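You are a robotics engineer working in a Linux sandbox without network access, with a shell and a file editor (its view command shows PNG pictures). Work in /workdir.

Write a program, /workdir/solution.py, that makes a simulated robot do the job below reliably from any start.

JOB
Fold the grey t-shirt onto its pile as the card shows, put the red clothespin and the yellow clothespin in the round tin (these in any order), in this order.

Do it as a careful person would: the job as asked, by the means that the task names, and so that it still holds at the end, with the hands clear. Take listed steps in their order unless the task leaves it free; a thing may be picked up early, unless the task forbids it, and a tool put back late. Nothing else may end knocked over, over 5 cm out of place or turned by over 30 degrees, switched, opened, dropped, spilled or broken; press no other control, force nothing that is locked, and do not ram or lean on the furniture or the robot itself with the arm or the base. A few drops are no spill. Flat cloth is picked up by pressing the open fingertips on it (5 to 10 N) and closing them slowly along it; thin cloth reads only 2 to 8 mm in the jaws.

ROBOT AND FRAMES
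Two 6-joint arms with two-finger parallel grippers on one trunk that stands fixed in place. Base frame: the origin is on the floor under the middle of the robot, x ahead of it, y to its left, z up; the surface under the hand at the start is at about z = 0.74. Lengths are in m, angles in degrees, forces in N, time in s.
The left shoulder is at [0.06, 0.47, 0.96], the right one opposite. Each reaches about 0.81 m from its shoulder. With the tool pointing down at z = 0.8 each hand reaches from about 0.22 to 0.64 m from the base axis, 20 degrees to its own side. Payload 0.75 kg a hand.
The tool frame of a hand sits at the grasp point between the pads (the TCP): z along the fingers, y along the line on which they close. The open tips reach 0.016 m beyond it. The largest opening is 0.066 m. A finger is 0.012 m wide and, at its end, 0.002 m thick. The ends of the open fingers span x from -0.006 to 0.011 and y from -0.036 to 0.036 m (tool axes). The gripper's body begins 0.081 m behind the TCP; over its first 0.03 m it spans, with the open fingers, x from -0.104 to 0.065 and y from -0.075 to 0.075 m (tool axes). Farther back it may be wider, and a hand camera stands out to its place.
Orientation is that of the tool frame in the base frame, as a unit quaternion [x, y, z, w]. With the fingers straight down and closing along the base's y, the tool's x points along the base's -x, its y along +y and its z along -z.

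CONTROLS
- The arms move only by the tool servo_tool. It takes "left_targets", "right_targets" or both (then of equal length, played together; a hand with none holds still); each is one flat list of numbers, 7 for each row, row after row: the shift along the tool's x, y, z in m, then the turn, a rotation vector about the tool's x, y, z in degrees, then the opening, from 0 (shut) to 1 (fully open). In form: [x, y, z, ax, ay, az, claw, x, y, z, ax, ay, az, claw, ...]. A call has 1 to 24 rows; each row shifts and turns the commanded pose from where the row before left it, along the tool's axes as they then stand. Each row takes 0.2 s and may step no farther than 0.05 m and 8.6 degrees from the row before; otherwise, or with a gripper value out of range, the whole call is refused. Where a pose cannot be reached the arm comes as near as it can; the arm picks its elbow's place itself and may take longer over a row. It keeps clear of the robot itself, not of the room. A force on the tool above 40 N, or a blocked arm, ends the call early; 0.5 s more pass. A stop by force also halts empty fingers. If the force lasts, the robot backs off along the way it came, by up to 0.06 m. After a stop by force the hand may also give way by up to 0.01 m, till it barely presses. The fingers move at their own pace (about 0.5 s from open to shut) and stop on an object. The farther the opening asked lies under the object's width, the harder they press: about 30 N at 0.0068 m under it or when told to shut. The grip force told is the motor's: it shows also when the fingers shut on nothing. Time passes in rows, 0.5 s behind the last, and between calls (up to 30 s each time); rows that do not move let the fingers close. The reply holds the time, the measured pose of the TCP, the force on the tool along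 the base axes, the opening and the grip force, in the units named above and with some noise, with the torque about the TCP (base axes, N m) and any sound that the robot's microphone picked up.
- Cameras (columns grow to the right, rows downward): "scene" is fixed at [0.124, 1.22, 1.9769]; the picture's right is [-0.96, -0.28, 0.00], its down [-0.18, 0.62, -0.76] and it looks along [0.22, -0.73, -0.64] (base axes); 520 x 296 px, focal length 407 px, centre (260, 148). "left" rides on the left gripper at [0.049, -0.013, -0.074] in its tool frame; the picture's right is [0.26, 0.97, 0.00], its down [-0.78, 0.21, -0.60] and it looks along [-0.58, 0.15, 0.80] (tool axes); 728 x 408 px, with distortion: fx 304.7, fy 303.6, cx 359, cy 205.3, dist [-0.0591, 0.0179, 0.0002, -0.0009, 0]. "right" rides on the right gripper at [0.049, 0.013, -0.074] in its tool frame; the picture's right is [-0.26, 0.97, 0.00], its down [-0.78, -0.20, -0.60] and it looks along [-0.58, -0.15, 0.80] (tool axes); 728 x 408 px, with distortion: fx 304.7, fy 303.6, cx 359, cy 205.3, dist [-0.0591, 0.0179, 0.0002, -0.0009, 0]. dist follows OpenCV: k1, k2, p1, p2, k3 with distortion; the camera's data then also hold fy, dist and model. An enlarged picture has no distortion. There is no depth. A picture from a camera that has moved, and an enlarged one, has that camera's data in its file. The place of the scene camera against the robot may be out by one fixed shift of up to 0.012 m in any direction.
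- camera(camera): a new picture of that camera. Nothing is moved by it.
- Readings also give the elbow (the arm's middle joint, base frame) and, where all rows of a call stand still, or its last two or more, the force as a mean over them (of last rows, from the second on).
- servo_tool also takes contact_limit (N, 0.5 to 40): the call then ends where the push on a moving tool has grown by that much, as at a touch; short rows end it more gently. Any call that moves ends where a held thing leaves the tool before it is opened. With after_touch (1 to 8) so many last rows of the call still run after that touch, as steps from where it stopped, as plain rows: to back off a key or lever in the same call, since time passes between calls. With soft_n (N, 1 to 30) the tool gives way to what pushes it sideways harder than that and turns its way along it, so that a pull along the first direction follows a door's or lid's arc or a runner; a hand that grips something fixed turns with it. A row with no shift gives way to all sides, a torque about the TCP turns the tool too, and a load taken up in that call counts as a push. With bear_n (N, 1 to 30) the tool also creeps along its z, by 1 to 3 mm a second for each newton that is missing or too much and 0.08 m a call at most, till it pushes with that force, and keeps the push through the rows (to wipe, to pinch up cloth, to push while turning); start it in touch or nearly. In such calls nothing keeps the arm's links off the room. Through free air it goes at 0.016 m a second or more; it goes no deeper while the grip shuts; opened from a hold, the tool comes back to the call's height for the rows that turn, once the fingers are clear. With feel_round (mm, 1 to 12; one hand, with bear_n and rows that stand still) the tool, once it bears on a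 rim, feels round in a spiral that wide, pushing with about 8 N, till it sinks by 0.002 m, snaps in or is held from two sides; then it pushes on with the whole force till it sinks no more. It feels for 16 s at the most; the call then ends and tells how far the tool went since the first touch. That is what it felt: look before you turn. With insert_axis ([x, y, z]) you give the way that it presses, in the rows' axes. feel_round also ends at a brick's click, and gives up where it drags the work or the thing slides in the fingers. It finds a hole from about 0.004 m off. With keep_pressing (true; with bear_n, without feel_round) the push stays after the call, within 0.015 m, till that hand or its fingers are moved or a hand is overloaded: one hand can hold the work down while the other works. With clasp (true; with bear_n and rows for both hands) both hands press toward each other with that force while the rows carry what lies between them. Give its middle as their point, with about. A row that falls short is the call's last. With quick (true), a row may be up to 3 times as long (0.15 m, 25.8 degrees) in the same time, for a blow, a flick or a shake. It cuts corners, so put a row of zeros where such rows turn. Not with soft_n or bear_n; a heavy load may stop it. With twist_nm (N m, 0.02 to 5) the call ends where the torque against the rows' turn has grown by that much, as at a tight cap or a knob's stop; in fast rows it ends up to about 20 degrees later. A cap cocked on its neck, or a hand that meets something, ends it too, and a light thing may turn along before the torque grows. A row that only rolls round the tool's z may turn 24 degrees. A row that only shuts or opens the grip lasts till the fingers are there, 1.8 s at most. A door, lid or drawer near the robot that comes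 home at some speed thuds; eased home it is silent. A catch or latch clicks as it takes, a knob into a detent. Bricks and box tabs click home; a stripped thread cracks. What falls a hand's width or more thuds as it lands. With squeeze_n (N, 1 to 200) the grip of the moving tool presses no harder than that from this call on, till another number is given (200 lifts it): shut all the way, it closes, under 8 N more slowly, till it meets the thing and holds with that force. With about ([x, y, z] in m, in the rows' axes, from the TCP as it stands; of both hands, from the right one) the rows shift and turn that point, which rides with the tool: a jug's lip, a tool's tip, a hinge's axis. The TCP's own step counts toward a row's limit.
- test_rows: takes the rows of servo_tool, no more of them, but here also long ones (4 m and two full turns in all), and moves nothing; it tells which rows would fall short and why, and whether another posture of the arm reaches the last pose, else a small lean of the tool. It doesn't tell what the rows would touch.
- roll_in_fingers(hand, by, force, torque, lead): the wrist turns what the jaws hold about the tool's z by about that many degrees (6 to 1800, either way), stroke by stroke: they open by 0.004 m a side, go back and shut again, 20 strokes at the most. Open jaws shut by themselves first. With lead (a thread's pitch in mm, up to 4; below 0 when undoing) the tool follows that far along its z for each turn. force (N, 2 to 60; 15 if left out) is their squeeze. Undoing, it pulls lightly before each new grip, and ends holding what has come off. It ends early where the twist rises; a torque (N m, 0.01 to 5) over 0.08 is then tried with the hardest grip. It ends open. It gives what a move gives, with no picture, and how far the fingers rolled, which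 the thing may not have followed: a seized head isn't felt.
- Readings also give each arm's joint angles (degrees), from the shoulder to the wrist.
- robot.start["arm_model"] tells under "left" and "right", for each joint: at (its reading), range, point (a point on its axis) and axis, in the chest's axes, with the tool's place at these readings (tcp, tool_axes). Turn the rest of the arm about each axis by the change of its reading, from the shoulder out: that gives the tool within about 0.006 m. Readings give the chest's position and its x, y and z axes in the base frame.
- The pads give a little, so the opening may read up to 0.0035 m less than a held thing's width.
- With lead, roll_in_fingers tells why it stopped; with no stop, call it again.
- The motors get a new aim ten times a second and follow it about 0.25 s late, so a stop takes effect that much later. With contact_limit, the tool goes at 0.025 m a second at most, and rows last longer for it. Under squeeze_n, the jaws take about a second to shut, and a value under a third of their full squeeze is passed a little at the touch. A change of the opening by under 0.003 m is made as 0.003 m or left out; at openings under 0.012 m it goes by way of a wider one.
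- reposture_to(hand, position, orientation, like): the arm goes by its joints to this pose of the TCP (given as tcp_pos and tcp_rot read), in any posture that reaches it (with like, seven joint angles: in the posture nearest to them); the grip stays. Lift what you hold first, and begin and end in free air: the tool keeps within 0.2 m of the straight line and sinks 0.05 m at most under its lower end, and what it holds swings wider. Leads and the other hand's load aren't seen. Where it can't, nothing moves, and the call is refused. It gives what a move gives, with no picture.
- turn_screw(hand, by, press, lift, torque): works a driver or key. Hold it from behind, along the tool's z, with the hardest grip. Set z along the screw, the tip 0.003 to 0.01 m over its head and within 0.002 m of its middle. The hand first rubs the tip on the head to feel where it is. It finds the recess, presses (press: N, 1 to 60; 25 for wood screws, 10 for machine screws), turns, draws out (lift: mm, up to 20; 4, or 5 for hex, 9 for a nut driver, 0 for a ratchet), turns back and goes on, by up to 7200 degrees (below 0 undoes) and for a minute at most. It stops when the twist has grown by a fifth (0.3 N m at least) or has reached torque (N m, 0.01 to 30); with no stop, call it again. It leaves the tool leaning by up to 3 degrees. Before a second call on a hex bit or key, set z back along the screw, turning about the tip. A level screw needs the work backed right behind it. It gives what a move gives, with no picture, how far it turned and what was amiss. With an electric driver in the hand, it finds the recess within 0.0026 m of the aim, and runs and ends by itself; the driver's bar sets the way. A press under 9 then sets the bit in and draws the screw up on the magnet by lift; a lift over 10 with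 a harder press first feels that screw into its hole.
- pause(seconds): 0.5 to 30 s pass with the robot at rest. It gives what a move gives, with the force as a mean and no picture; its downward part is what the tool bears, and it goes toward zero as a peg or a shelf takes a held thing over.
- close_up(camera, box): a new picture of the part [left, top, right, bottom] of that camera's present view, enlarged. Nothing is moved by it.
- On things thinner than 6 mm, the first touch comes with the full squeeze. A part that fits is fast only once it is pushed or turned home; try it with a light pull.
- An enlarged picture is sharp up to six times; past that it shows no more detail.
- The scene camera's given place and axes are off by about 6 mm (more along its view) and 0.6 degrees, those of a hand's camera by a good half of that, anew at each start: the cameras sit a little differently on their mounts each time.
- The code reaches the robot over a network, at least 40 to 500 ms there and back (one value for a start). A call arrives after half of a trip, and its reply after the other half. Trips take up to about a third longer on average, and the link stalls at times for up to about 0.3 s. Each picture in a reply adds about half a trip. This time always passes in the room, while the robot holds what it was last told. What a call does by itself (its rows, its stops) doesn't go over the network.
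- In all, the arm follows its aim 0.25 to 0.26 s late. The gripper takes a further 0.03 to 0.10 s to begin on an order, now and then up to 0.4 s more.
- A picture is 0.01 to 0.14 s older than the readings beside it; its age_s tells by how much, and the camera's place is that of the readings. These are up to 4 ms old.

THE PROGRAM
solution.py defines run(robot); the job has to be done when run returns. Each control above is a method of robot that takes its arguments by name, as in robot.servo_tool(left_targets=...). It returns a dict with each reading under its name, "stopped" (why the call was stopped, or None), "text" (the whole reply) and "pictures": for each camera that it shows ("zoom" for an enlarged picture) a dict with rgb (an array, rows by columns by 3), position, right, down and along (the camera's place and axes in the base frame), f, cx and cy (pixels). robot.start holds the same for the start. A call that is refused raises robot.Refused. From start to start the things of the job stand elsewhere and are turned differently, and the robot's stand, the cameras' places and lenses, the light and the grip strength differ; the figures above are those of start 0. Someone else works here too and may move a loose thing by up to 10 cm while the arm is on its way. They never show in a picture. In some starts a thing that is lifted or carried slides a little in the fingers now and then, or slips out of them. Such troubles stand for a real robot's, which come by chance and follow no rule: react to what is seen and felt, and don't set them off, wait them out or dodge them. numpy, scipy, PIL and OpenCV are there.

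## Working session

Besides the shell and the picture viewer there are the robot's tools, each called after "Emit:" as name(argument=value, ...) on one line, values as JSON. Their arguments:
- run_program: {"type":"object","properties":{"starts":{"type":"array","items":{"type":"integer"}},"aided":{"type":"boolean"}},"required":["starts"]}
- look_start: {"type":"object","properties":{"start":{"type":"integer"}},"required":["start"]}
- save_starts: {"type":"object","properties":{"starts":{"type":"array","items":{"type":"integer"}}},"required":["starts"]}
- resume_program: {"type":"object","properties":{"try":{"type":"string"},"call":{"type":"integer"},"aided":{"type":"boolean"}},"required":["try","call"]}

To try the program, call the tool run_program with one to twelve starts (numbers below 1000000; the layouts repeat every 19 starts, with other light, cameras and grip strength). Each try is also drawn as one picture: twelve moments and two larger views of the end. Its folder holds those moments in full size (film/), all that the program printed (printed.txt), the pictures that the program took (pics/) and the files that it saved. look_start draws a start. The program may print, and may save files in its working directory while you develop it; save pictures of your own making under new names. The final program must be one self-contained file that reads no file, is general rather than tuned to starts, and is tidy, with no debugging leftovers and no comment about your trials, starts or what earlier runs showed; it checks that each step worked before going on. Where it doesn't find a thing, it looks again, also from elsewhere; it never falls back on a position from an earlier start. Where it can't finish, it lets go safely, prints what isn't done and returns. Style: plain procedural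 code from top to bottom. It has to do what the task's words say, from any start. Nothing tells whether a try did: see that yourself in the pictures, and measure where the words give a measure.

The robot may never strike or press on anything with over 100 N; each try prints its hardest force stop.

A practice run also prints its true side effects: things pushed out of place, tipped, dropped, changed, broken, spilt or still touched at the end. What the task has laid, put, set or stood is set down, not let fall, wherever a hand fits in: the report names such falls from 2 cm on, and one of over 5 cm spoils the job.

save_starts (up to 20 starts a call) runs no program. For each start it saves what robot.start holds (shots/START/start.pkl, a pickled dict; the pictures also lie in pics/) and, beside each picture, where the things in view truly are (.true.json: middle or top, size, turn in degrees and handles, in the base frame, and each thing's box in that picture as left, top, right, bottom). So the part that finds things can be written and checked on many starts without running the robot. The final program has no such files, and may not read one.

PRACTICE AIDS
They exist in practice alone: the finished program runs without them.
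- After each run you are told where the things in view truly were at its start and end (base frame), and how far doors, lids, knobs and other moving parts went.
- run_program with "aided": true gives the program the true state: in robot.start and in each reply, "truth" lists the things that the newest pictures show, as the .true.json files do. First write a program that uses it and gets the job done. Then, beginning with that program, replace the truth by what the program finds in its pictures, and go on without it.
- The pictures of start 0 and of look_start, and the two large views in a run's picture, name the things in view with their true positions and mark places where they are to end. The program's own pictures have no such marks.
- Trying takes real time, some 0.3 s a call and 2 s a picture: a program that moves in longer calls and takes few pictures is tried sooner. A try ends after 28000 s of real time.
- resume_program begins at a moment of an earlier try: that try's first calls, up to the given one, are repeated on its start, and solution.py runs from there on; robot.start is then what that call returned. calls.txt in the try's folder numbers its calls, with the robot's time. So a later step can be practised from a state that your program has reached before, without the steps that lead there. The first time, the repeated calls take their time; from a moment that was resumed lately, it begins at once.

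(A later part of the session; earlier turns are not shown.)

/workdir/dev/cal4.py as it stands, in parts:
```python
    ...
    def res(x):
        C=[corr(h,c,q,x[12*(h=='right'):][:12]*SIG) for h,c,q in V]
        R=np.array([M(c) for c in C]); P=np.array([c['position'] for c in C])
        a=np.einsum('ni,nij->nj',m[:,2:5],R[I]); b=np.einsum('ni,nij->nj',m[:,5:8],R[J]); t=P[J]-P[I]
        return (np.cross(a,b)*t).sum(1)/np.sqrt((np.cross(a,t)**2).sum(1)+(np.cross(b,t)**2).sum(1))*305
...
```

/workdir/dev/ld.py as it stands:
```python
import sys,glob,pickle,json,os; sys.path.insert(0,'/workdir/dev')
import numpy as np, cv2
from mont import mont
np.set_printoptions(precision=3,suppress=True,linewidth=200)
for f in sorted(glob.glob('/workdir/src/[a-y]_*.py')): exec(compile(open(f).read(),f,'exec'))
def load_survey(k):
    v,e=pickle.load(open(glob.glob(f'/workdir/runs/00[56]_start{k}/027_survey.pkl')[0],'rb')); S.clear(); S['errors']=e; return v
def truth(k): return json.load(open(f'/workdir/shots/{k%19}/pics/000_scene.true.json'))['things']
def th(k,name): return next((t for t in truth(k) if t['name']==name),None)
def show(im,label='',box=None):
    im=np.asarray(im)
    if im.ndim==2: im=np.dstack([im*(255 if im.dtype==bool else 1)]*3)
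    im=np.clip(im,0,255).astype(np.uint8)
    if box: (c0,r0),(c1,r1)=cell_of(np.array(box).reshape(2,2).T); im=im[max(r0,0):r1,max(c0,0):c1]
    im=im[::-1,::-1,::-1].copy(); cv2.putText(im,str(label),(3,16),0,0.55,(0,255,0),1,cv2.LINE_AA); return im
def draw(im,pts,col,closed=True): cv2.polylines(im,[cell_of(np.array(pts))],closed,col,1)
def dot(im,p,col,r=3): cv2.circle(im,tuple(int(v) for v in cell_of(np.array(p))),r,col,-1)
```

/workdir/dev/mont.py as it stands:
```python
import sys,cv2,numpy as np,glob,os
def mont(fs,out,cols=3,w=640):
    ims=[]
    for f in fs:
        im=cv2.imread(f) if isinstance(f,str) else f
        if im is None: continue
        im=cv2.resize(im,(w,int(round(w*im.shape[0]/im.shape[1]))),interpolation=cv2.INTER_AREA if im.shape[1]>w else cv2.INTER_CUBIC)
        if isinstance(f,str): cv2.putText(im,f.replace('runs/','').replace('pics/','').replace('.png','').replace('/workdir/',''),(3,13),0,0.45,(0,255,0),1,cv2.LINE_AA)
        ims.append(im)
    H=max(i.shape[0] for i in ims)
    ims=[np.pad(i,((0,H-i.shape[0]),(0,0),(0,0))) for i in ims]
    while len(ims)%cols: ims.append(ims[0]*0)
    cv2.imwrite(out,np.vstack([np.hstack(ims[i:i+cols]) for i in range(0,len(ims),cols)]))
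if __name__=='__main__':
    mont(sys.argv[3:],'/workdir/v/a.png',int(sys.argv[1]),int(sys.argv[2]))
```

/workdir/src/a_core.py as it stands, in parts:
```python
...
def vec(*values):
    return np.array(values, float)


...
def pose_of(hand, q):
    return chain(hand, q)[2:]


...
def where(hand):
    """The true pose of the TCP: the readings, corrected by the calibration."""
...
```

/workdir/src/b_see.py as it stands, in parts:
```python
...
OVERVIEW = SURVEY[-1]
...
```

View /workdir/runs/004_start11/film.png

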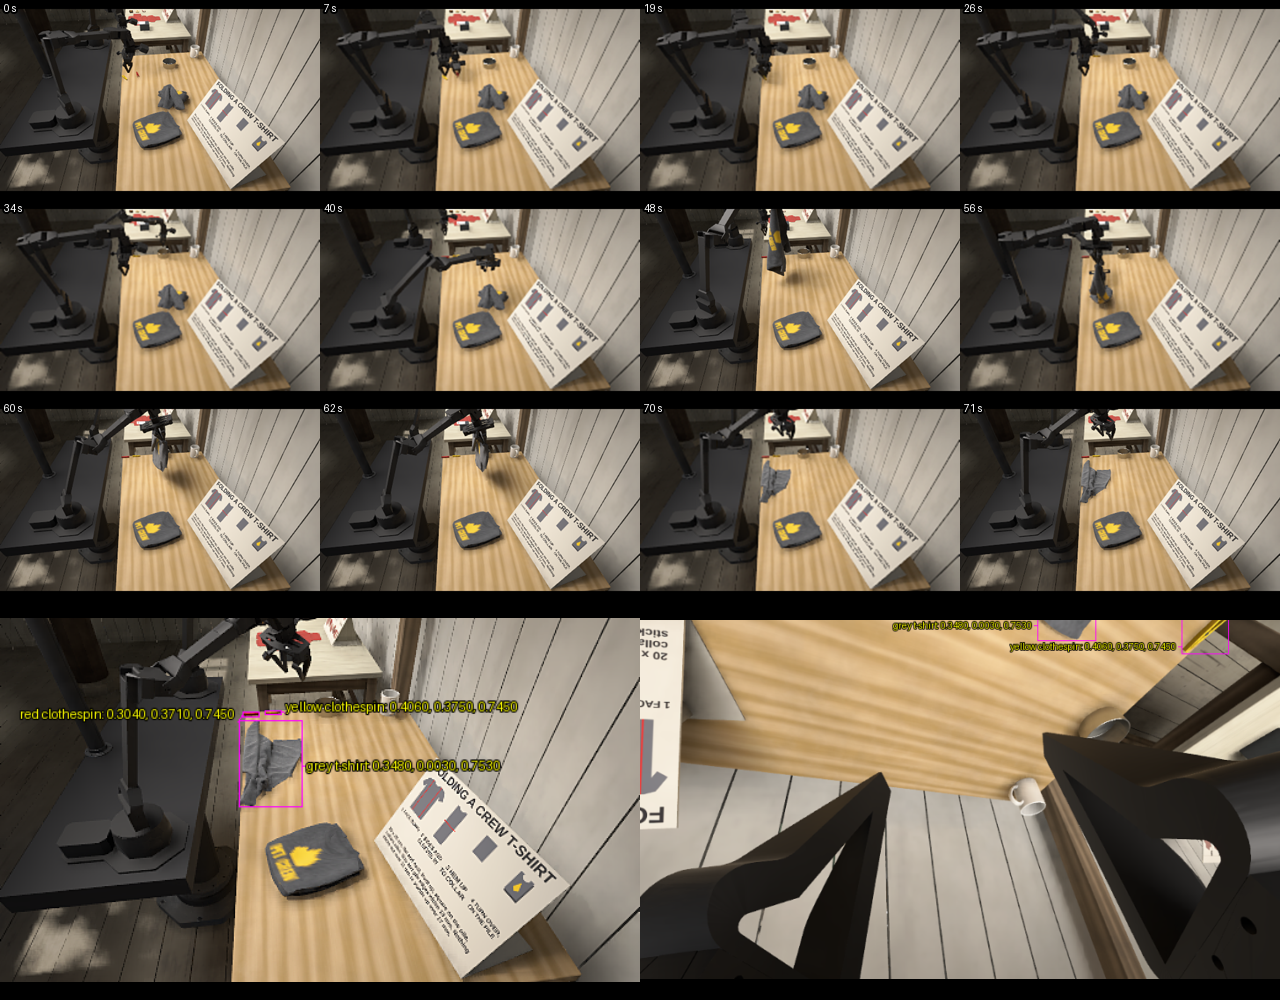

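```bash
cd /workdir; cat runs/004_start11/printed.txt | head -60; tail -80 runs/004_start11/solution.py; cat runs/004_start11/calls.txt | cut -c1-150
```

```text
#1 t=1.4 real=3.0 right p=[ 0.3606 -0.3699  1.0563] err=[ 0.6  0.1 -3.7] rot=[ 0.   0.3 -0.1] F=[7.5, 2.5, 1.5] op=0.066 gf=0.0 stop=None
#2 t=7.2 real=11.9 left p=[0.4044 0.0629 0.7583] err=[ 1.4 -4.1  6.3] rot=[-0.6 -0.2 -0.4] F=[3.1, -5.0, 7.8] op=0.0139 gf=32.4 stop=None
#3 t=10.7 real=11.4 left p=[0.3111 0.376  0.838 ] err=[ 1.1 -4.   0. ] rot=[-0.5  0.6 -0.3] F=[8.6, -2.0, -2.6] op=0.0139 gf=32.4 stop=None
#4 t=14.1 real=5.8 left p=[0.3045 0.3799 0.8352] err=[-5.5 -0.1 -2.8] rot=[-0.5  0.9  0. ] F=[-2.1, -0.1, -6.6] op=0.0326 gf=0.0 stop=None
#5 t=19.4 real=13.4 left p=[0.3056 0.0325 0.7581] err=[ 0.6 -1.5  6.1] rot=[-0.5 -0.2 -0. ] F=[3.2, -5.3, 7.2] op=0.0133 gf=33.2 stop=None
#6 t=22.7 real=8.3 left p=[0.4063 0.3788 0.8341] err=[-3.7 -1.2 -3.9] rot=[-0.5  0.8 -0.1] F=[9.2, -2.8, -2.5] op=0.0133 gf=33.1 stop=None
#7 t=26.0 real=8.6 left p=[0.4053 0.3784 0.83  ] err=[-4.7 -1.6 -8. ] rot=[-0.5  1.1  0.1] F=[-1.3, 0.5, -7.2] op=0.0331 gf=0.1 stop=None
#8 t=29.9 real=7.7 left p=[0.6812 0.1661 0.7863] err=[ 6.2  2.1 16.3] rot=[-1.2 -0.7  0.8] F=[-9.7, 5.7, 11.2] op=0.0651 gf=0.0 stop=None
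#9 t=33.6 real=6.6 left p=[0.6555 0.367  0.8512] err=[ -2.8923  -2.9353 -18.8   ] rot=[-0.5  2.1  0. ] F=[0.9, -1.2, -6.1] op=0.0326 gf=0.1 stop=None
#10 t=36.1 real=4.3 left p=[0.3345 0.3474 0.9799] err=[ 4.5 -2.6 -0.1] rot=[-0.5 -0.1 -0.1] F=[9.2, -2.7, 1.7] op=0.066 gf=0.0 stop=None
#11 pic scene real=1.5
SHIRT hemA [ 0.584 -0.3    0.746] hemB [ 0.6   -0.249  0.742] slvB [ 0.65  -0.297  0.741] slvA [ 0.602 -0.123  0.747] neck [ 0.665 -0.22   0.742] open 0.2 top 0.82
best_down right [ 0.6058 -0.1406  0.747 ] 192.23150092123018 (np.float64(40.99999999999999), -20)
#12 t=39.7 real=4.7 right p=[ 0.6077 -0.1404  0.8987] err=[ 1.8865  0.1914 -1.3   ] rot=[-0.2  0.3 -0.6] F=[-20.8, -8.5, -2.1] op=0.0387 gf=0.1 stop=None
#13 t=44.0 real=150.7 right p=[ 0.6099 -0.1377  0.7537] err=[ 4.8752  8.6728 16.5936] rot=[ 1.3 -1.1 -0.4] F=[-6.4, -3.3, 13.6] op=0.0026 gf=29.7 stop=None
#14 t=48.2 real=164.0 right p=[0.4182 0.0311 1.3365] err=[-1.8  1.1 -3.5] rot=[-0.4  0.1  0.1] F=[3.2, 4.5, 6.9] op=0.0025 gf=28.5 stop=None
#15 pic scene real=6.6
SHIRT hemA [0.507 0.045 0.945] hemB [ 0.447 -0.005  0.776] slvB [ 0.457 -0.017  0.83 ] slvA [0.428 0.045 1.346] neck [0.493 0.04  1.084] open 0.12 top 1.347
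#16 t=51.8 real=76.8 left p=[0.3579 0.1427 0.9809] err=[-2.1  2.7  0.9] rot=[-0.5 -0.1  0.4] F=[-9.4, 10.5, -4.3] op=0.046 gf=0.1 stop=None
#16 t=51.8 real=76.8 right p=[ 0.423  -0.3417  1.0828] err=[ 3.  -1.7  2.8] rot=[ 0.8 -0.7 -0.4] F=[1.3, 0.1, 3.8] op=0.0025 gf=28.7 stop=None
#17 pic left real=7.9
#18 pic scene real=5.6
SHIRT hemA [ 0.453 -0.159  0.774] hemB [ 0.427 -0.064  0.742] slvB [ 0.481 -0.17   0.741] slvA [ 0.423 -0.33   1.062] neck [ 0.442 -0.268  0.849] open 0.19 top 1.084
tail is 1
best_down left [ 0.426 -0.084  0.742] 177.05355261998767 (np.float64(25.200000000000003), 0)
#19 t=55.7 real=75.4 left p=[ 0.4338 -0.0794  0.7666] err=[ 7.4486 -2.7987 30.1863] rot=[-1.1 -0.8  0.3] F=[2.2, -2.3, 0.0] op=0.0282 gf=0.7 stop=stopped in row 14 (left hand): the force on the tool passed its limit at 40 N (the readings are from after the stop); the commanded pose is now the measured one
t: 55.7
 0.0, 1.0]]
stops so far: 1, the hardest at 40 N
stopped in row 14 (left hand): the force on the tool passed its limit at 40 N (the readings are from after the stop); the commanded pose is now the measured one
#20 t=60.0 real=114.5 left p=[0.5565 0.2684 1.1616] err=[-3.5 -1.6  1.6] rot=[-1.   0.6 -0.6] F=[-19.4, 6.2, -14.0] op=0.0025 gf=6.9 stop=None
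#20 t=60.0 real=114.5 right p=[ 0.5593 -0.2686  1.1642] err=[-0.7  1.4  4.2] rot=[ 0.7 -0.4  0.2] F=[-17.1, -5.5, -12.8] op=0.0025 gf=28.8 stop=None
#21 pic scene real=3.5
SHIRT hemA [0.526 0.033 0.947] hemB [0.562 0.286 1.15 ] slvB [0.542 0.087 0.825] slvA [ 0.567 -0.257  1.15 ] neck [ 0.585 -0.175  0.932] open 0.19 top 1.165
#22 t=61.5 real=37.7 left p=[0.5585 0.2801 1.1517] err=[-1.5 -9.9 -8.3] rot=[-0.6  1.6 -1.3] F=[23.2, -11.1, 14.2] op=0.0025 gf=6.3 stop=None
#22 t=61.5 real=37.7 right p=[ 0.5628 -0.2797  1.152 ] err=[ 2.8 10.3 -8. ] rot=[0.5 1.  0.7] F=[22.2, 11.2, 13.3] op=0.0026 gf=28.4 stop=None
#23 pic scene real=6.7
SHIRT hemA [0.535 0.032 0.952] hemB [0.565 0.297 1.141] slvB [0.56  0.091 0.824] slvA [ 0.571 -0.268  1.138] neck [ 0.585 -0.174  0.926] open 0.18 top 1.153
dist 0.5650398216055218
#24 t=62.9 real=28.1 left p=[0.5562 0.2899 1.1513] err=[ -3.8 -15.1  -8.7] rot=[-0.8  1.6 -1.9] F=[22.4, -12.6, 13.8] op=0.0025 gf=6.7 stop=None
#24 t=62.9 real=28.1 right p=[ 0.5603 -0.2897  1.1519] err=[ 0.3 15.3 -8.1] rot=[0.8 1.  1.2] F=[21.0, 12.7, 12.3] op=0.0026 gf=28.2 stop=None
#25 pic scene real=5.2
SHIRT hemA [0.544 0.032 0.961] hemB [0.568 0.305 1.139] slvB [0.553 0.093 0.832] slvA [ 0.568 -0.278  1.138] neck [ 0.575 -0.173  0.932] open 0.18 top 1.152
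dist 0.5830008576323022
#26 t=66.4 real=76.2 left p=[0.3218 0.2843 0.7851] err=[ 1.8 -5.7 10.1] rot=[-1.2 -0.8 -0.1] F=[1.8, -4.5, 4.1] op=0.0025 gf=6.5 stop=None
#26 t=66.4 real=76.2 right p=[ 0.328  -0.2854  0.7834] err=[8.  4.6 8.4] rot=[ 1.2 -1.2 -0.3] F=[1.4, 3.3, 4.5] op=0.0026 gf=28.3 stop=None
#27 t=70.5 real=35.5 left p=[0.4755 0.2047 1.1525] err=[-4.5  4.7  2.5] rot=[-0.7  0.5 -0.3] F=[-13.4, 7.4, -10.2] op=0.066 gf=0.0 stop=None
#27 t=70.5 real=35.5 right p=[ 0.4821 -0.2035  1.1558] err=[ 2.1 -3.5  5.8] rot=[ 0.6 -0.3 -0.4] F=[-11.3, -7.6, -8.9] op=0.0658 gf=0.0 stop=None
#28 pic scene real=2.2
SHIRT hemA [0.37  0.053 0.744] hemB [0.34  0.303 0.745] slvB [0.507 0.11  0.741] slvA [ 0.317 -0.263  0.743] neck [ 0.415 -0.15   0.742] open 0.42 top 0.781
#29 pic left real=4.6
#30 pic right real=3.0
total 891.4668095111847
import sys; sys.path.insert(0,'/workdir/dev')
from base import *
def calib(robot):
    rng=np.random.default_rng(startno()); data=[]
    tr=robot.start['truth']
    move({h:(SH[h]+A(0.25,0,0.1),tool(90),1) for h in HANDS})
    for h in HANDS:
        n=0
        while n<22:
            tg=np.array(thing(rng.choice(['red clothespin','yellow clothespin']),tr)['centre'])
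            p=A(rng.uniform(0.28,0.62),rng.uniform(-0.15,0.3)*(1 if h=='left' else -1),rng.choice([rng.uniform(0.85,0.92),rng.uniform(0.9,1.25)]))
            R=tool(azim(h,p)+90+rng.uniform(-80,80),rng.uniform(0,50),azim(h,p)+rng.uniform(-80,80))
            if not ok(h,p,R,4) or (p[1]<-0.1 and (p[2]<0.95 or p[0]>0.52)): continue
            cam=p+R@A(0.049,0,-0.074); d=R.T@(tg-cam); a=unit(A(-0.58,0,0.8)); dn=unit(A(-0.8,0,-0.58))
            if d@a<0.05 or not(-0.6<d@dn/(d@a)<-0.05) or abs(d[1]/(d@a))>0.8: continue
            hi=S['cmd'][h][0].copy(); hi[2]=max(hi[2],0.95); p2=p.copy(); p2[2]=max(p[2],0.95)
            move({h:(hi,None,1)},{h:(p2,R,1)},{h:(p,R,1)})
            call('pause',seconds=0.5)
            c=pic(h); data.append((h,c,{a:b for a,b in S['r'].items() if a!='pictures'},S['truth'])); n+=1
        move({h:(S['cmd'][h][0]*[1,1,0]+A(0,0,1.0),None,1)},{h:(SH[h]+A(0.25,0,0.1),tool(90),1)})
    pickle.dump(data,open('calib.pkl','wb'))
def unfold(robot):
    tr=robot.start['truth']; S['truth']=tr; k=startno()
    move({'right':(SH['right']+A(0.3,0.1,0.1),tool(90),1)})
    clear_aided(tr)
    home={'left':(A(0.33,0.35,0.98),tool(90),1),'right':(A(0.33,-0.35,0.98),tool(90),1)}
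    move({'left':home['left']})
    scene(); t=thing('grey t-shirt'); P=shirt()
    u=unit((P[3]-t['centre'])*[1,1,0]); g=P[3]-0.018*u
    H,O,m=('right','left',1) if g[1]<0.03 else ('left','right',-1)
    M=lambda x,y,z:A(x,m*y,z)
    R=best_down(H,g,np.degrees(np.arctan2(u[1],u[0]))+90)
    move({H:(A(g[0],g[1],0.9),R,0.6)})
    grasp({H:(g,R)},0.6)
    y=yaw_of(R)
    p1=M(0.42,0.03,1.34); p2=M(0.42,-0.34,1.08)
    move({H:(A(g[0]-0.04,g[1]-0.03*m,0.95),None,0)},{H:(p1,aloft(H,p1,y),0)},{H:(None,None,0),'n':3},step=0.048)
    pic('scene'); shirt()
    move({H:(p2,aloft(H,p2,y),0),O:(M(0.36,0.14,0.98),tool(90-40*m),0.7)})
    pic(O); scene(); P=shirt()
    i=min((0,1,2),key=lambda i:-m*P[i][1]); print('tail is',i)
    d=unit((P[i]-M(0.42,-0.2,0))*[1,1,0]); g=P[i]-0.02*d
    R=best_down(O,g,np.degrees(np.arctan2(d[1],d[0]))+90)
    grasp({O:(g,R)},0.6)
    yl=yaw_of(R)
    pl=M(0.56,0.27,1.16); pr=M(0.56,-0.27,1.16)
    move({O:(A(g[0],g[1],0.85),None,0)},{O:(pl,aloft(O,pl,yl),0),H:(pr,aloft(H,pr,y),0)},{O:(None,None,0),'n':2})
    pic('scene'); shirt()
    for hw in (0.29,0.305):
        pl[1]=m*hw; pr[1]=-m*hw
        move({O:(pl.copy(),None,0),H:(pr.copy(),None,0),'n':2})
        pic('scene'); P=shirt(); print('dist',np.linalg.norm(P[i]-P[3]))
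    pl=M(0.32,0.29,0.775); pr=M(0.32,-0.29,0.775)
    move({O:(pl,tool(yl),0),H:(pr,tool(y),0)},step=0.035)
    move({'left':(None,None,0.6),'right':(None,None,0.6),'n':3},{'left':(A(0.32,0.3,0.9),None,1),'right':(A(0.32,-0.3,0.9),None,1)},{'left':(A(0.48,0.2,1.15),tool(50,20,-40),1),'right':(A(0.48,-0.2,1.15),tool(130,20,40),1)})
    scene(); shirt(); pic('left'); pic('right')
def run(robot):
    init(robot)
    try:
        (calib if startno() in (1,4,8,13) else unfold)(robot)
    finally:
        print('total',time.time()-S['t0']); save()
1 1.4 s servo_tool
2 7.2 s servo_tool
3 10.7 s servo_tool
4 14.1 s servo_tool
5 19.4 s servo_tool
6 22.7 s servo_tool
7 26.0 s servo_tool
8 29.9 s servo_tool
9 33.6 s servo_tool
10 36.1 s servo_tool
11 36.2 s close_up
12 39.7 s servo_tool
13 44.0 s servo_tool
14 48.2 s servo_tool
15 48.4 s camera
16 51.8 s servo_tool
17 52.0 s camera
18 52.2 s close_up
19 55.7 s servo_tool
20 60.0 s servo_tool
21 60.2 s camera
22 61.5 s servo_tool
23 61.8 s camera
24 62.9 s servo_tool
25 63.1 s camera
26 66.4 s servo_tool
27 70.5 s servo_tool
28 70.7 s close_up
29 70.9 s camera
30 71.2 s camera
```

```bash
cd /workdir; cat dev/ov.py; cat > dev/ov3.py <<'E'
exec(open('/workdir/dev/ld.py').read())
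V=load_survey(0); v0=V[-2]; assert v0['hand']=='left'
e=np.zeros(12)
p0,R0=pose_of('left',v0['joints']); pic=v0['picture']
off=R0.T@(np.array(pic['position'])-p0); ax=R0.T@np.array([pic['right'],pic['down'],pic['along']]).T
X,Y=np.meshgrid(np.arange(.74,.17,-.01),np.arange(.40,-.405,-.01),indexing='ij'); G=np.stack([X,Y,X*0+.74],-1)
clear=cv2.erode(v0['clear'],np.ones((31,31),np.uint8),borderValue=0)
def cover(q):
    p,R=pose_of('left',vec(*q)); c=p+R@off; d=(G-c)@(R@ax)
    x,y=d[...,0]/np.maximum(d[...,2],1e-3),d[...,1]/np.maximum(d[...,2],1e-3); r2=np.minimum(x*x+y*y,3); g=1-0.059*r2+0.018*r2*r2
    u=(359+304*x*g).astype(int); v=(205+304*y*g).astype(int); ok=(u>=0)&(u<728)&(v>=0)&(v<408)&(r2<3)
    s=ok&(clear[np.clip(v,0,407),np.clip(u,0,727)]>0)
    sl=np.linalg.norm(G[...,:2]-c[:2],axis=2)/(c[2]-.74)
    return np.where(s,sl,9),p,R,c
def both(q):
    s,p,R,c=cover(q); return np.minimum(s,s[:,::-1]),p,R,c
def score(q):
    if not(-60<q[1]<60 and 28<q[2]<150 and 15<q[4]<116 and abs(q[5])<162 and abs(q[3])<70): return -1
    s,p,R,c=both(q)
    if p[1]<0.13 or c[1]<0.12 or p[2]>1.45 or p[0]>0.6 or p[2]<1.05: return -1
    return np.where(s<3,1-0.4*s,0).mean()
if __name__=='__main__':
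  rng=np.random.default_rng(0)
  for q in [(-32,1,33,-9,90,-160),(-29,2,31,-34,95,-140),(-25,10,53,-31,118,-48)]:
    s,p,R,c=both(q); print(q,score(q),(s<3).mean(),p,c)
  for rl,rh in [(-160,-100),(-100,-20),(-20,60),(60,160)]:
    Q=rng.uniform([-80,-30,30,-60,15,rl],[40,50,110,60,115,rh],(3000,6)); s=np.array([score(q) for q in Q]); res=[]
    for q in Q[np.argsort(-s)[:3]]:
        b=score(q)
        for i in range(900):
            q2=q+rng.normal(0,1,6)*rng.choice([1,3,8]); s2=score(q2) if rl<q2[5]<rh else -1
            if s2>b:q,b=q2,s2
        res.append((b,q))
    b,q=max(res,key=lambda t:t[0]); s,p,R,c=both(q); print(round(b,3),q.round(),(s<3).mean().round(3),'tcp',p,'cam',c,'z',R[:,2], 'own',(cover(q)[0]<3).mean())
E
python3 dev/ov3.py
```

```text
import sys; sys.path.insert(0,'/workdir/dev')
from cal4 import *
from mont import mont
F=np.ones((408,728),np.uint8)
cv2.fillPoly(F,[np.array([(0,92),(285,85),(287,140),(152,408),(0,408)]),np.array([(430,175),(452,137),(660,233),(728,243),(728,408),(465,408)])],0)
F[:3]=0;F[:,:3]=0;F[:,-3:]=0;F[-3:]=0
def cam(p,R): return dict(position=p+R@A(0.049,-0.013,-0.074),right=R@A(.26,.97,0),down=R@A(-.78,.21,-.6),along=R@A(-.58,.15,.8),f=304.7,cx=359,cy=205)
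X,Y=np.meshgrid(np.arange(0.72,0.19,-0.01),np.arange(0.38,-0.381,-0.01),indexing='ij'); G=np.stack([X,Y,X*0+.74],-1)
def cover(q):
    p,R=fk('left',np.radians(q)); c=cam(p,R); uv=project(c,G).astype(np.float32)
    v=cv2.remap(F,uv[...,0],uv[...,1],cv2.INTER_NEAREST)>0
    d=G-c['position']; t=np.hypot(d[...,0],d[...,1])/-d[...,2]
    return np.where(v,np.clip(1-0.45*t,0,1),0),p,R
def score(q):
    if not(-60<q[1]<65 and 30<q[2]<150 and 12<q[4]<120 and abs(q[5])<lim and abs(q[3])<80): return -1
    w,p,R=cover(q)
    if p[1]<0.14 or p[2]<1.05 or (p-0.1*R[:,2])[1]<0.16 or p[0]>0.56: return -1
    return np.maximum(w,w[:,::-1]).mean()
if __name__=='__main__':
  ims=[]
  for lim in (50,100,165):
    rng=np.random.default_rng(0); res=[]
    Q=rng.uniform([-80,-30,30,-60,15,-lim],[0,50,110,60,120,lim],(3000,6)); s=np.array([score(q) for q in Q])
    for q in Q[np.argsort(-s)[:4]]:
        b=score(q)
        for i in range(700):
            q2=q+rng.normal(0,1,6)*rng.choice([1,3,8]); s2=score(q2)
            if s2>b:q,b=q2,s2
        res.append((b,q))
    for b,q in sorted(res,key=lambda t:-t[0])[:2]:
        w,p,R=cover(q); w=np.maximum(w,w[:,::-1]); print(lim,round(b,3),q.round(),p.round(2),R[:,2].round(2),(w>0).mean().round(3)); ims.append(np.dstack([(w*255).astype(np.uint8)]*3))
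  mont(ims,'/workdir/v/a.png',3,300)
(-32, 1, 33, -9, 90, -160) 0.7650316672581244 0.8839072991119775 [0.38  0.233 1.397] [0.354 0.257 1.482]
(-29, 2, 31, -34, 95, -140) 0.697943316808802 0.7925059562486463 [0.323 0.197 1.405] [0.306 0.231 1.488]
(-25, 10, 53, -31, 118, -48) -1 0.8217457223305177 [0.351 0.234 1.204] [0.326 0.247 1.291]
0.8 [ -35.   -9.   47.  -11.   86. -160.] 0.954 tcp [0.332 0.23  1.391] cam [0.31  0.258 1.475] z [ 0.55  -0.625 -0.554] own 0.620316222655404
0.774 [-28.  -8.  51. -46. 109. -96.] 0.984 tcp [0.238 0.219 1.349] cam [0.218 0.247 1.434] z [-0.092 -0.727 -0.681] own 0.621832358674464
0.682 [-71.  -7.  69.  41. 115.  60.] 0.947 tcp [0.263 0.247 1.25 ] cam [0.223 0.278 1.326] z [ 0.555  0.23  -0.799] own 0.7359757418236951
0.794 [-67.  -4.  60.  34.  84. 159.] 0.97 tcp [0.318 0.15  1.308] cam [0.292 0.159 1.395] z [ 0.729 -0.282 -0.624] own 0.5583712367338098
```

```bash
cd /workdir; cat > dev/ov4.py <<'E'
import sys; sys.path.insert(0,'/workdir/dev')
from ov3 import *
core=(X>0.195)&(X<0.69)&(abs(Y)<0.33)
def score(q):
    if not(-60<q[1]<60 and 28<q[2]<150 and 15<q[4]<116 and abs(q[5])<162 and abs(q[3])<70): return -9
    s,p,R,c=both(q)
    if p[1]<0.13 or c[1]<0.12 or p[2]>1.45 or p[0]>0.6 or p[2]<1.05: return -9
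    return np.where(s<3,1-0.4*s,0).mean()-3*(s[core]>3).mean()
rng=np.random.default_rng(0); ims=[]
for q0,rl,rh in [((-35,-9,47,-11,86,-160),-162,-150),((-35,-9,47,-11,86,-140),-141,-120),((-28,-8,51,-46,109,-96),-110,-80),((-25,10,53,-31,118,-48),-70,-20)]:
    q=vec(*q0); b=score(q)
    for i in range(4000):
        q2=q+rng.normal(0,1,6)*rng.choice([1,3,8]); s2=score(q2) if rl<q2[5]<rh else -9
        if s2>b:q,b=q2,s2
    s,p,R,c=both(q); print(round(b,3),q.round(),(s[core]<3).mean().round(3),'tcp',p,'cam',c,'z',R[:,2], 'own',(cover(q)[0]<3).mean())
    s1=cover(q)[0]
    ims.append(np.dstack([np.where(s<3,255*(1-.6*s),0),np.where(s1<3,255*(1-.6*s1),0),core*80]).astype(np.uint8))
mont(ims,'/workdir/v/a.png',4,320)
E
python3 dev/ov4.py
```

```text
0.792 [ -32.  -13.   39.  -16.   91. -162.] 0.997 tcp [0.281 0.265 1.444] cam [0.255 0.301 1.523] z [ 0.571 -0.686 -0.451] own 0.6590859865713666
0.765 [ -19.   -3.   30.  -11.  110. -140.] 0.999 tcp [0.343 0.332 1.388] cam [0.319 0.329 1.476] z [ 0.579 -0.393 -0.714] own 0.5930257743123241
0.779 [ -28.   -4.   42.  -48.  112. -101.] 0.999 tcp [0.237 0.22  1.367] cam [0.217 0.248 1.451] z [-0.09  -0.732 -0.676] own 0.6354775828460039
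0.717 [-16.  -4.  44. -48. 115. -53.] 1.0 tcp [0.28  0.269 1.354] cam [0.231 0.31  1.419] z [ 0.013 -0.701 -0.713] own 0.6071041802035954
```

View /workdir/v/a.png

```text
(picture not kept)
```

```bash
cd /workdir
cat dev/base.py | sed -n 1,200p | grep -n "def grasp" -A28; cat dev/base.py | grep -n "def clear_aided" -A45
```

```text
157:def grasp(hs,opening=0.75,over=0.018,nclose=5,hover=0.07):
158-    """hs: hand->(xy,R)"""
159-    w=lambda dz,g:{h:(tip2tcp(A(xy[0],xy[1],TABLE+dz),R),R,g) for h,(xy,R) in hs.items()}
160-    return move(w(hover,opening),dict(w(0.015,opening),step=0.03),dict(w(-over,opening),n=2),dict(w(-over,opening),n=1),dict(w(-over,0),n=nclose),dict(w(-over,0),n=2))
161-LEFT_EDGE={0:.56,1:.42,2:.42,3:.37,4:.23,5:.28,6:.45,7:.33,8:.38,9:.48,10:.28,11:.42,12:.52,13:.42,14:.38,15:.52,16:.45,17:.36,18:.5}
162-def clear_aided(truth):
163-    yl=LEFT_EDGE[startno()%19]; h='left'
164-    for name,dest in (('red clothespin',A(0.31,yl-0.04)),('yellow clothespin',A(0.41,yl-0.04))):
165-        t=thing(name,truth); c=A(*t['centre'][:2],TABLE+0.018)
166-        R=down(h,c,t['yaw']+90)
167-        if R is None: print('cannot reach',name); continue
168-        R2=tool(90)
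169-        up=A(0,0,0.08)
170-        move({h:(c+A(0,0,0.15),R,0.6)},{h:(c+A(0,0,.03),R,0.6)},{h:(c-A(0,0,0.006),R,0.6),'step':0.012},{h:(None,None,None),'n':2},{h:(None,None,0),'n':3},{h:(None,None,0),'n':2})
171-        d=A(*dest,TABLE+0.018)
172-        move({h:(c+up,R,0)},{h:(d+up,R2,0)},{h:(d-A(0,0,0.004),R2,0),'step':0.02},{h:(None,None,None),'n':2},{h:(None,None,0.5),'n':3},{h:(d+up,R2,0.5)})
173-    t=thing('round tin',truth); c=A(*t['centre'][:2],TABLE+0.03); d=A(0.66,yl-0.07,TABLE+0.03)
174-    R=down(h,c,azim(h,c)+90); R2=down(h,d,azim(h,d)+90)
175-    d=d+0.02*unit(d-c)
176-    move({h:(c+A(0,0,0.1),R,0.5)},{h:(c,R,0.5),'step':0.02},{h:(c,R,1)},{h:(d,R2,1),'step':0.02},{h:(d-0.02*unit(d-c),R2,0.5)},{h:(d+A(0,0,0.1),R2,0.5)})
162:def clear_aided(truth):
163-    yl=LEFT_EDGE[startno()%19]; h='left'
164-    for name,dest in (('red clothespin',A(0.31,yl-0.04)),('yellow clothespin',A(0.41,yl-0.04))):
165-        t=thing(name,truth); c=A(*t['centre'][:2],TABLE+0.018)
166-        R=down(h,c,t['yaw']+90)
167-        if R is None: print('cannot reach',name); continue
168-        R2=tool(90)
169-        up=A(0,0,0.08)
170-        move({h:(c+A(0,0,0.15),R,0.6)},{h:(c+A(0,0,.03),R,0.6)},{h:(c-A(0,0,0.006),R,0.6),'step':0.012},{h:(None,None,None),'n':2},{h:(None,None,0),'n':3},{h:(None,None,0),'n':2})
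171-        d=A(*dest,TABLE+0.018)
172-        move({h:(c+up,R,0)},{h:(d+up,R2,0)},{h:(d-A(0,0,0.004),R2,0),'step':0.02},{h:(None,None,None),'n':2},{h:(None,None,0.5),'n':3},{h:(d+up,R2,0.5)})
173-    t=thing('round tin',truth); c=A(*t['centre'][:2],TABLE+0.03); d=A(0.66,yl-0.07,TABLE+0.03)
174-    R=down(h,c,azim(h,c)+90); R2=down(h,d,azim(h,d)+90)
175-    d=d+0.02*unit(d-c)
176-    move({h:(c+A(0,0,0.1),R,0.5)},{h:(c,R,0.5),'step':0.02},{h:(c,R,1)},{h:(d,R2,1),'step':0.02},{h:(d-0.02*unit(d-c),R2,0.5)},{h:(d+A(0,0,0.1),R2,0.5)})
```

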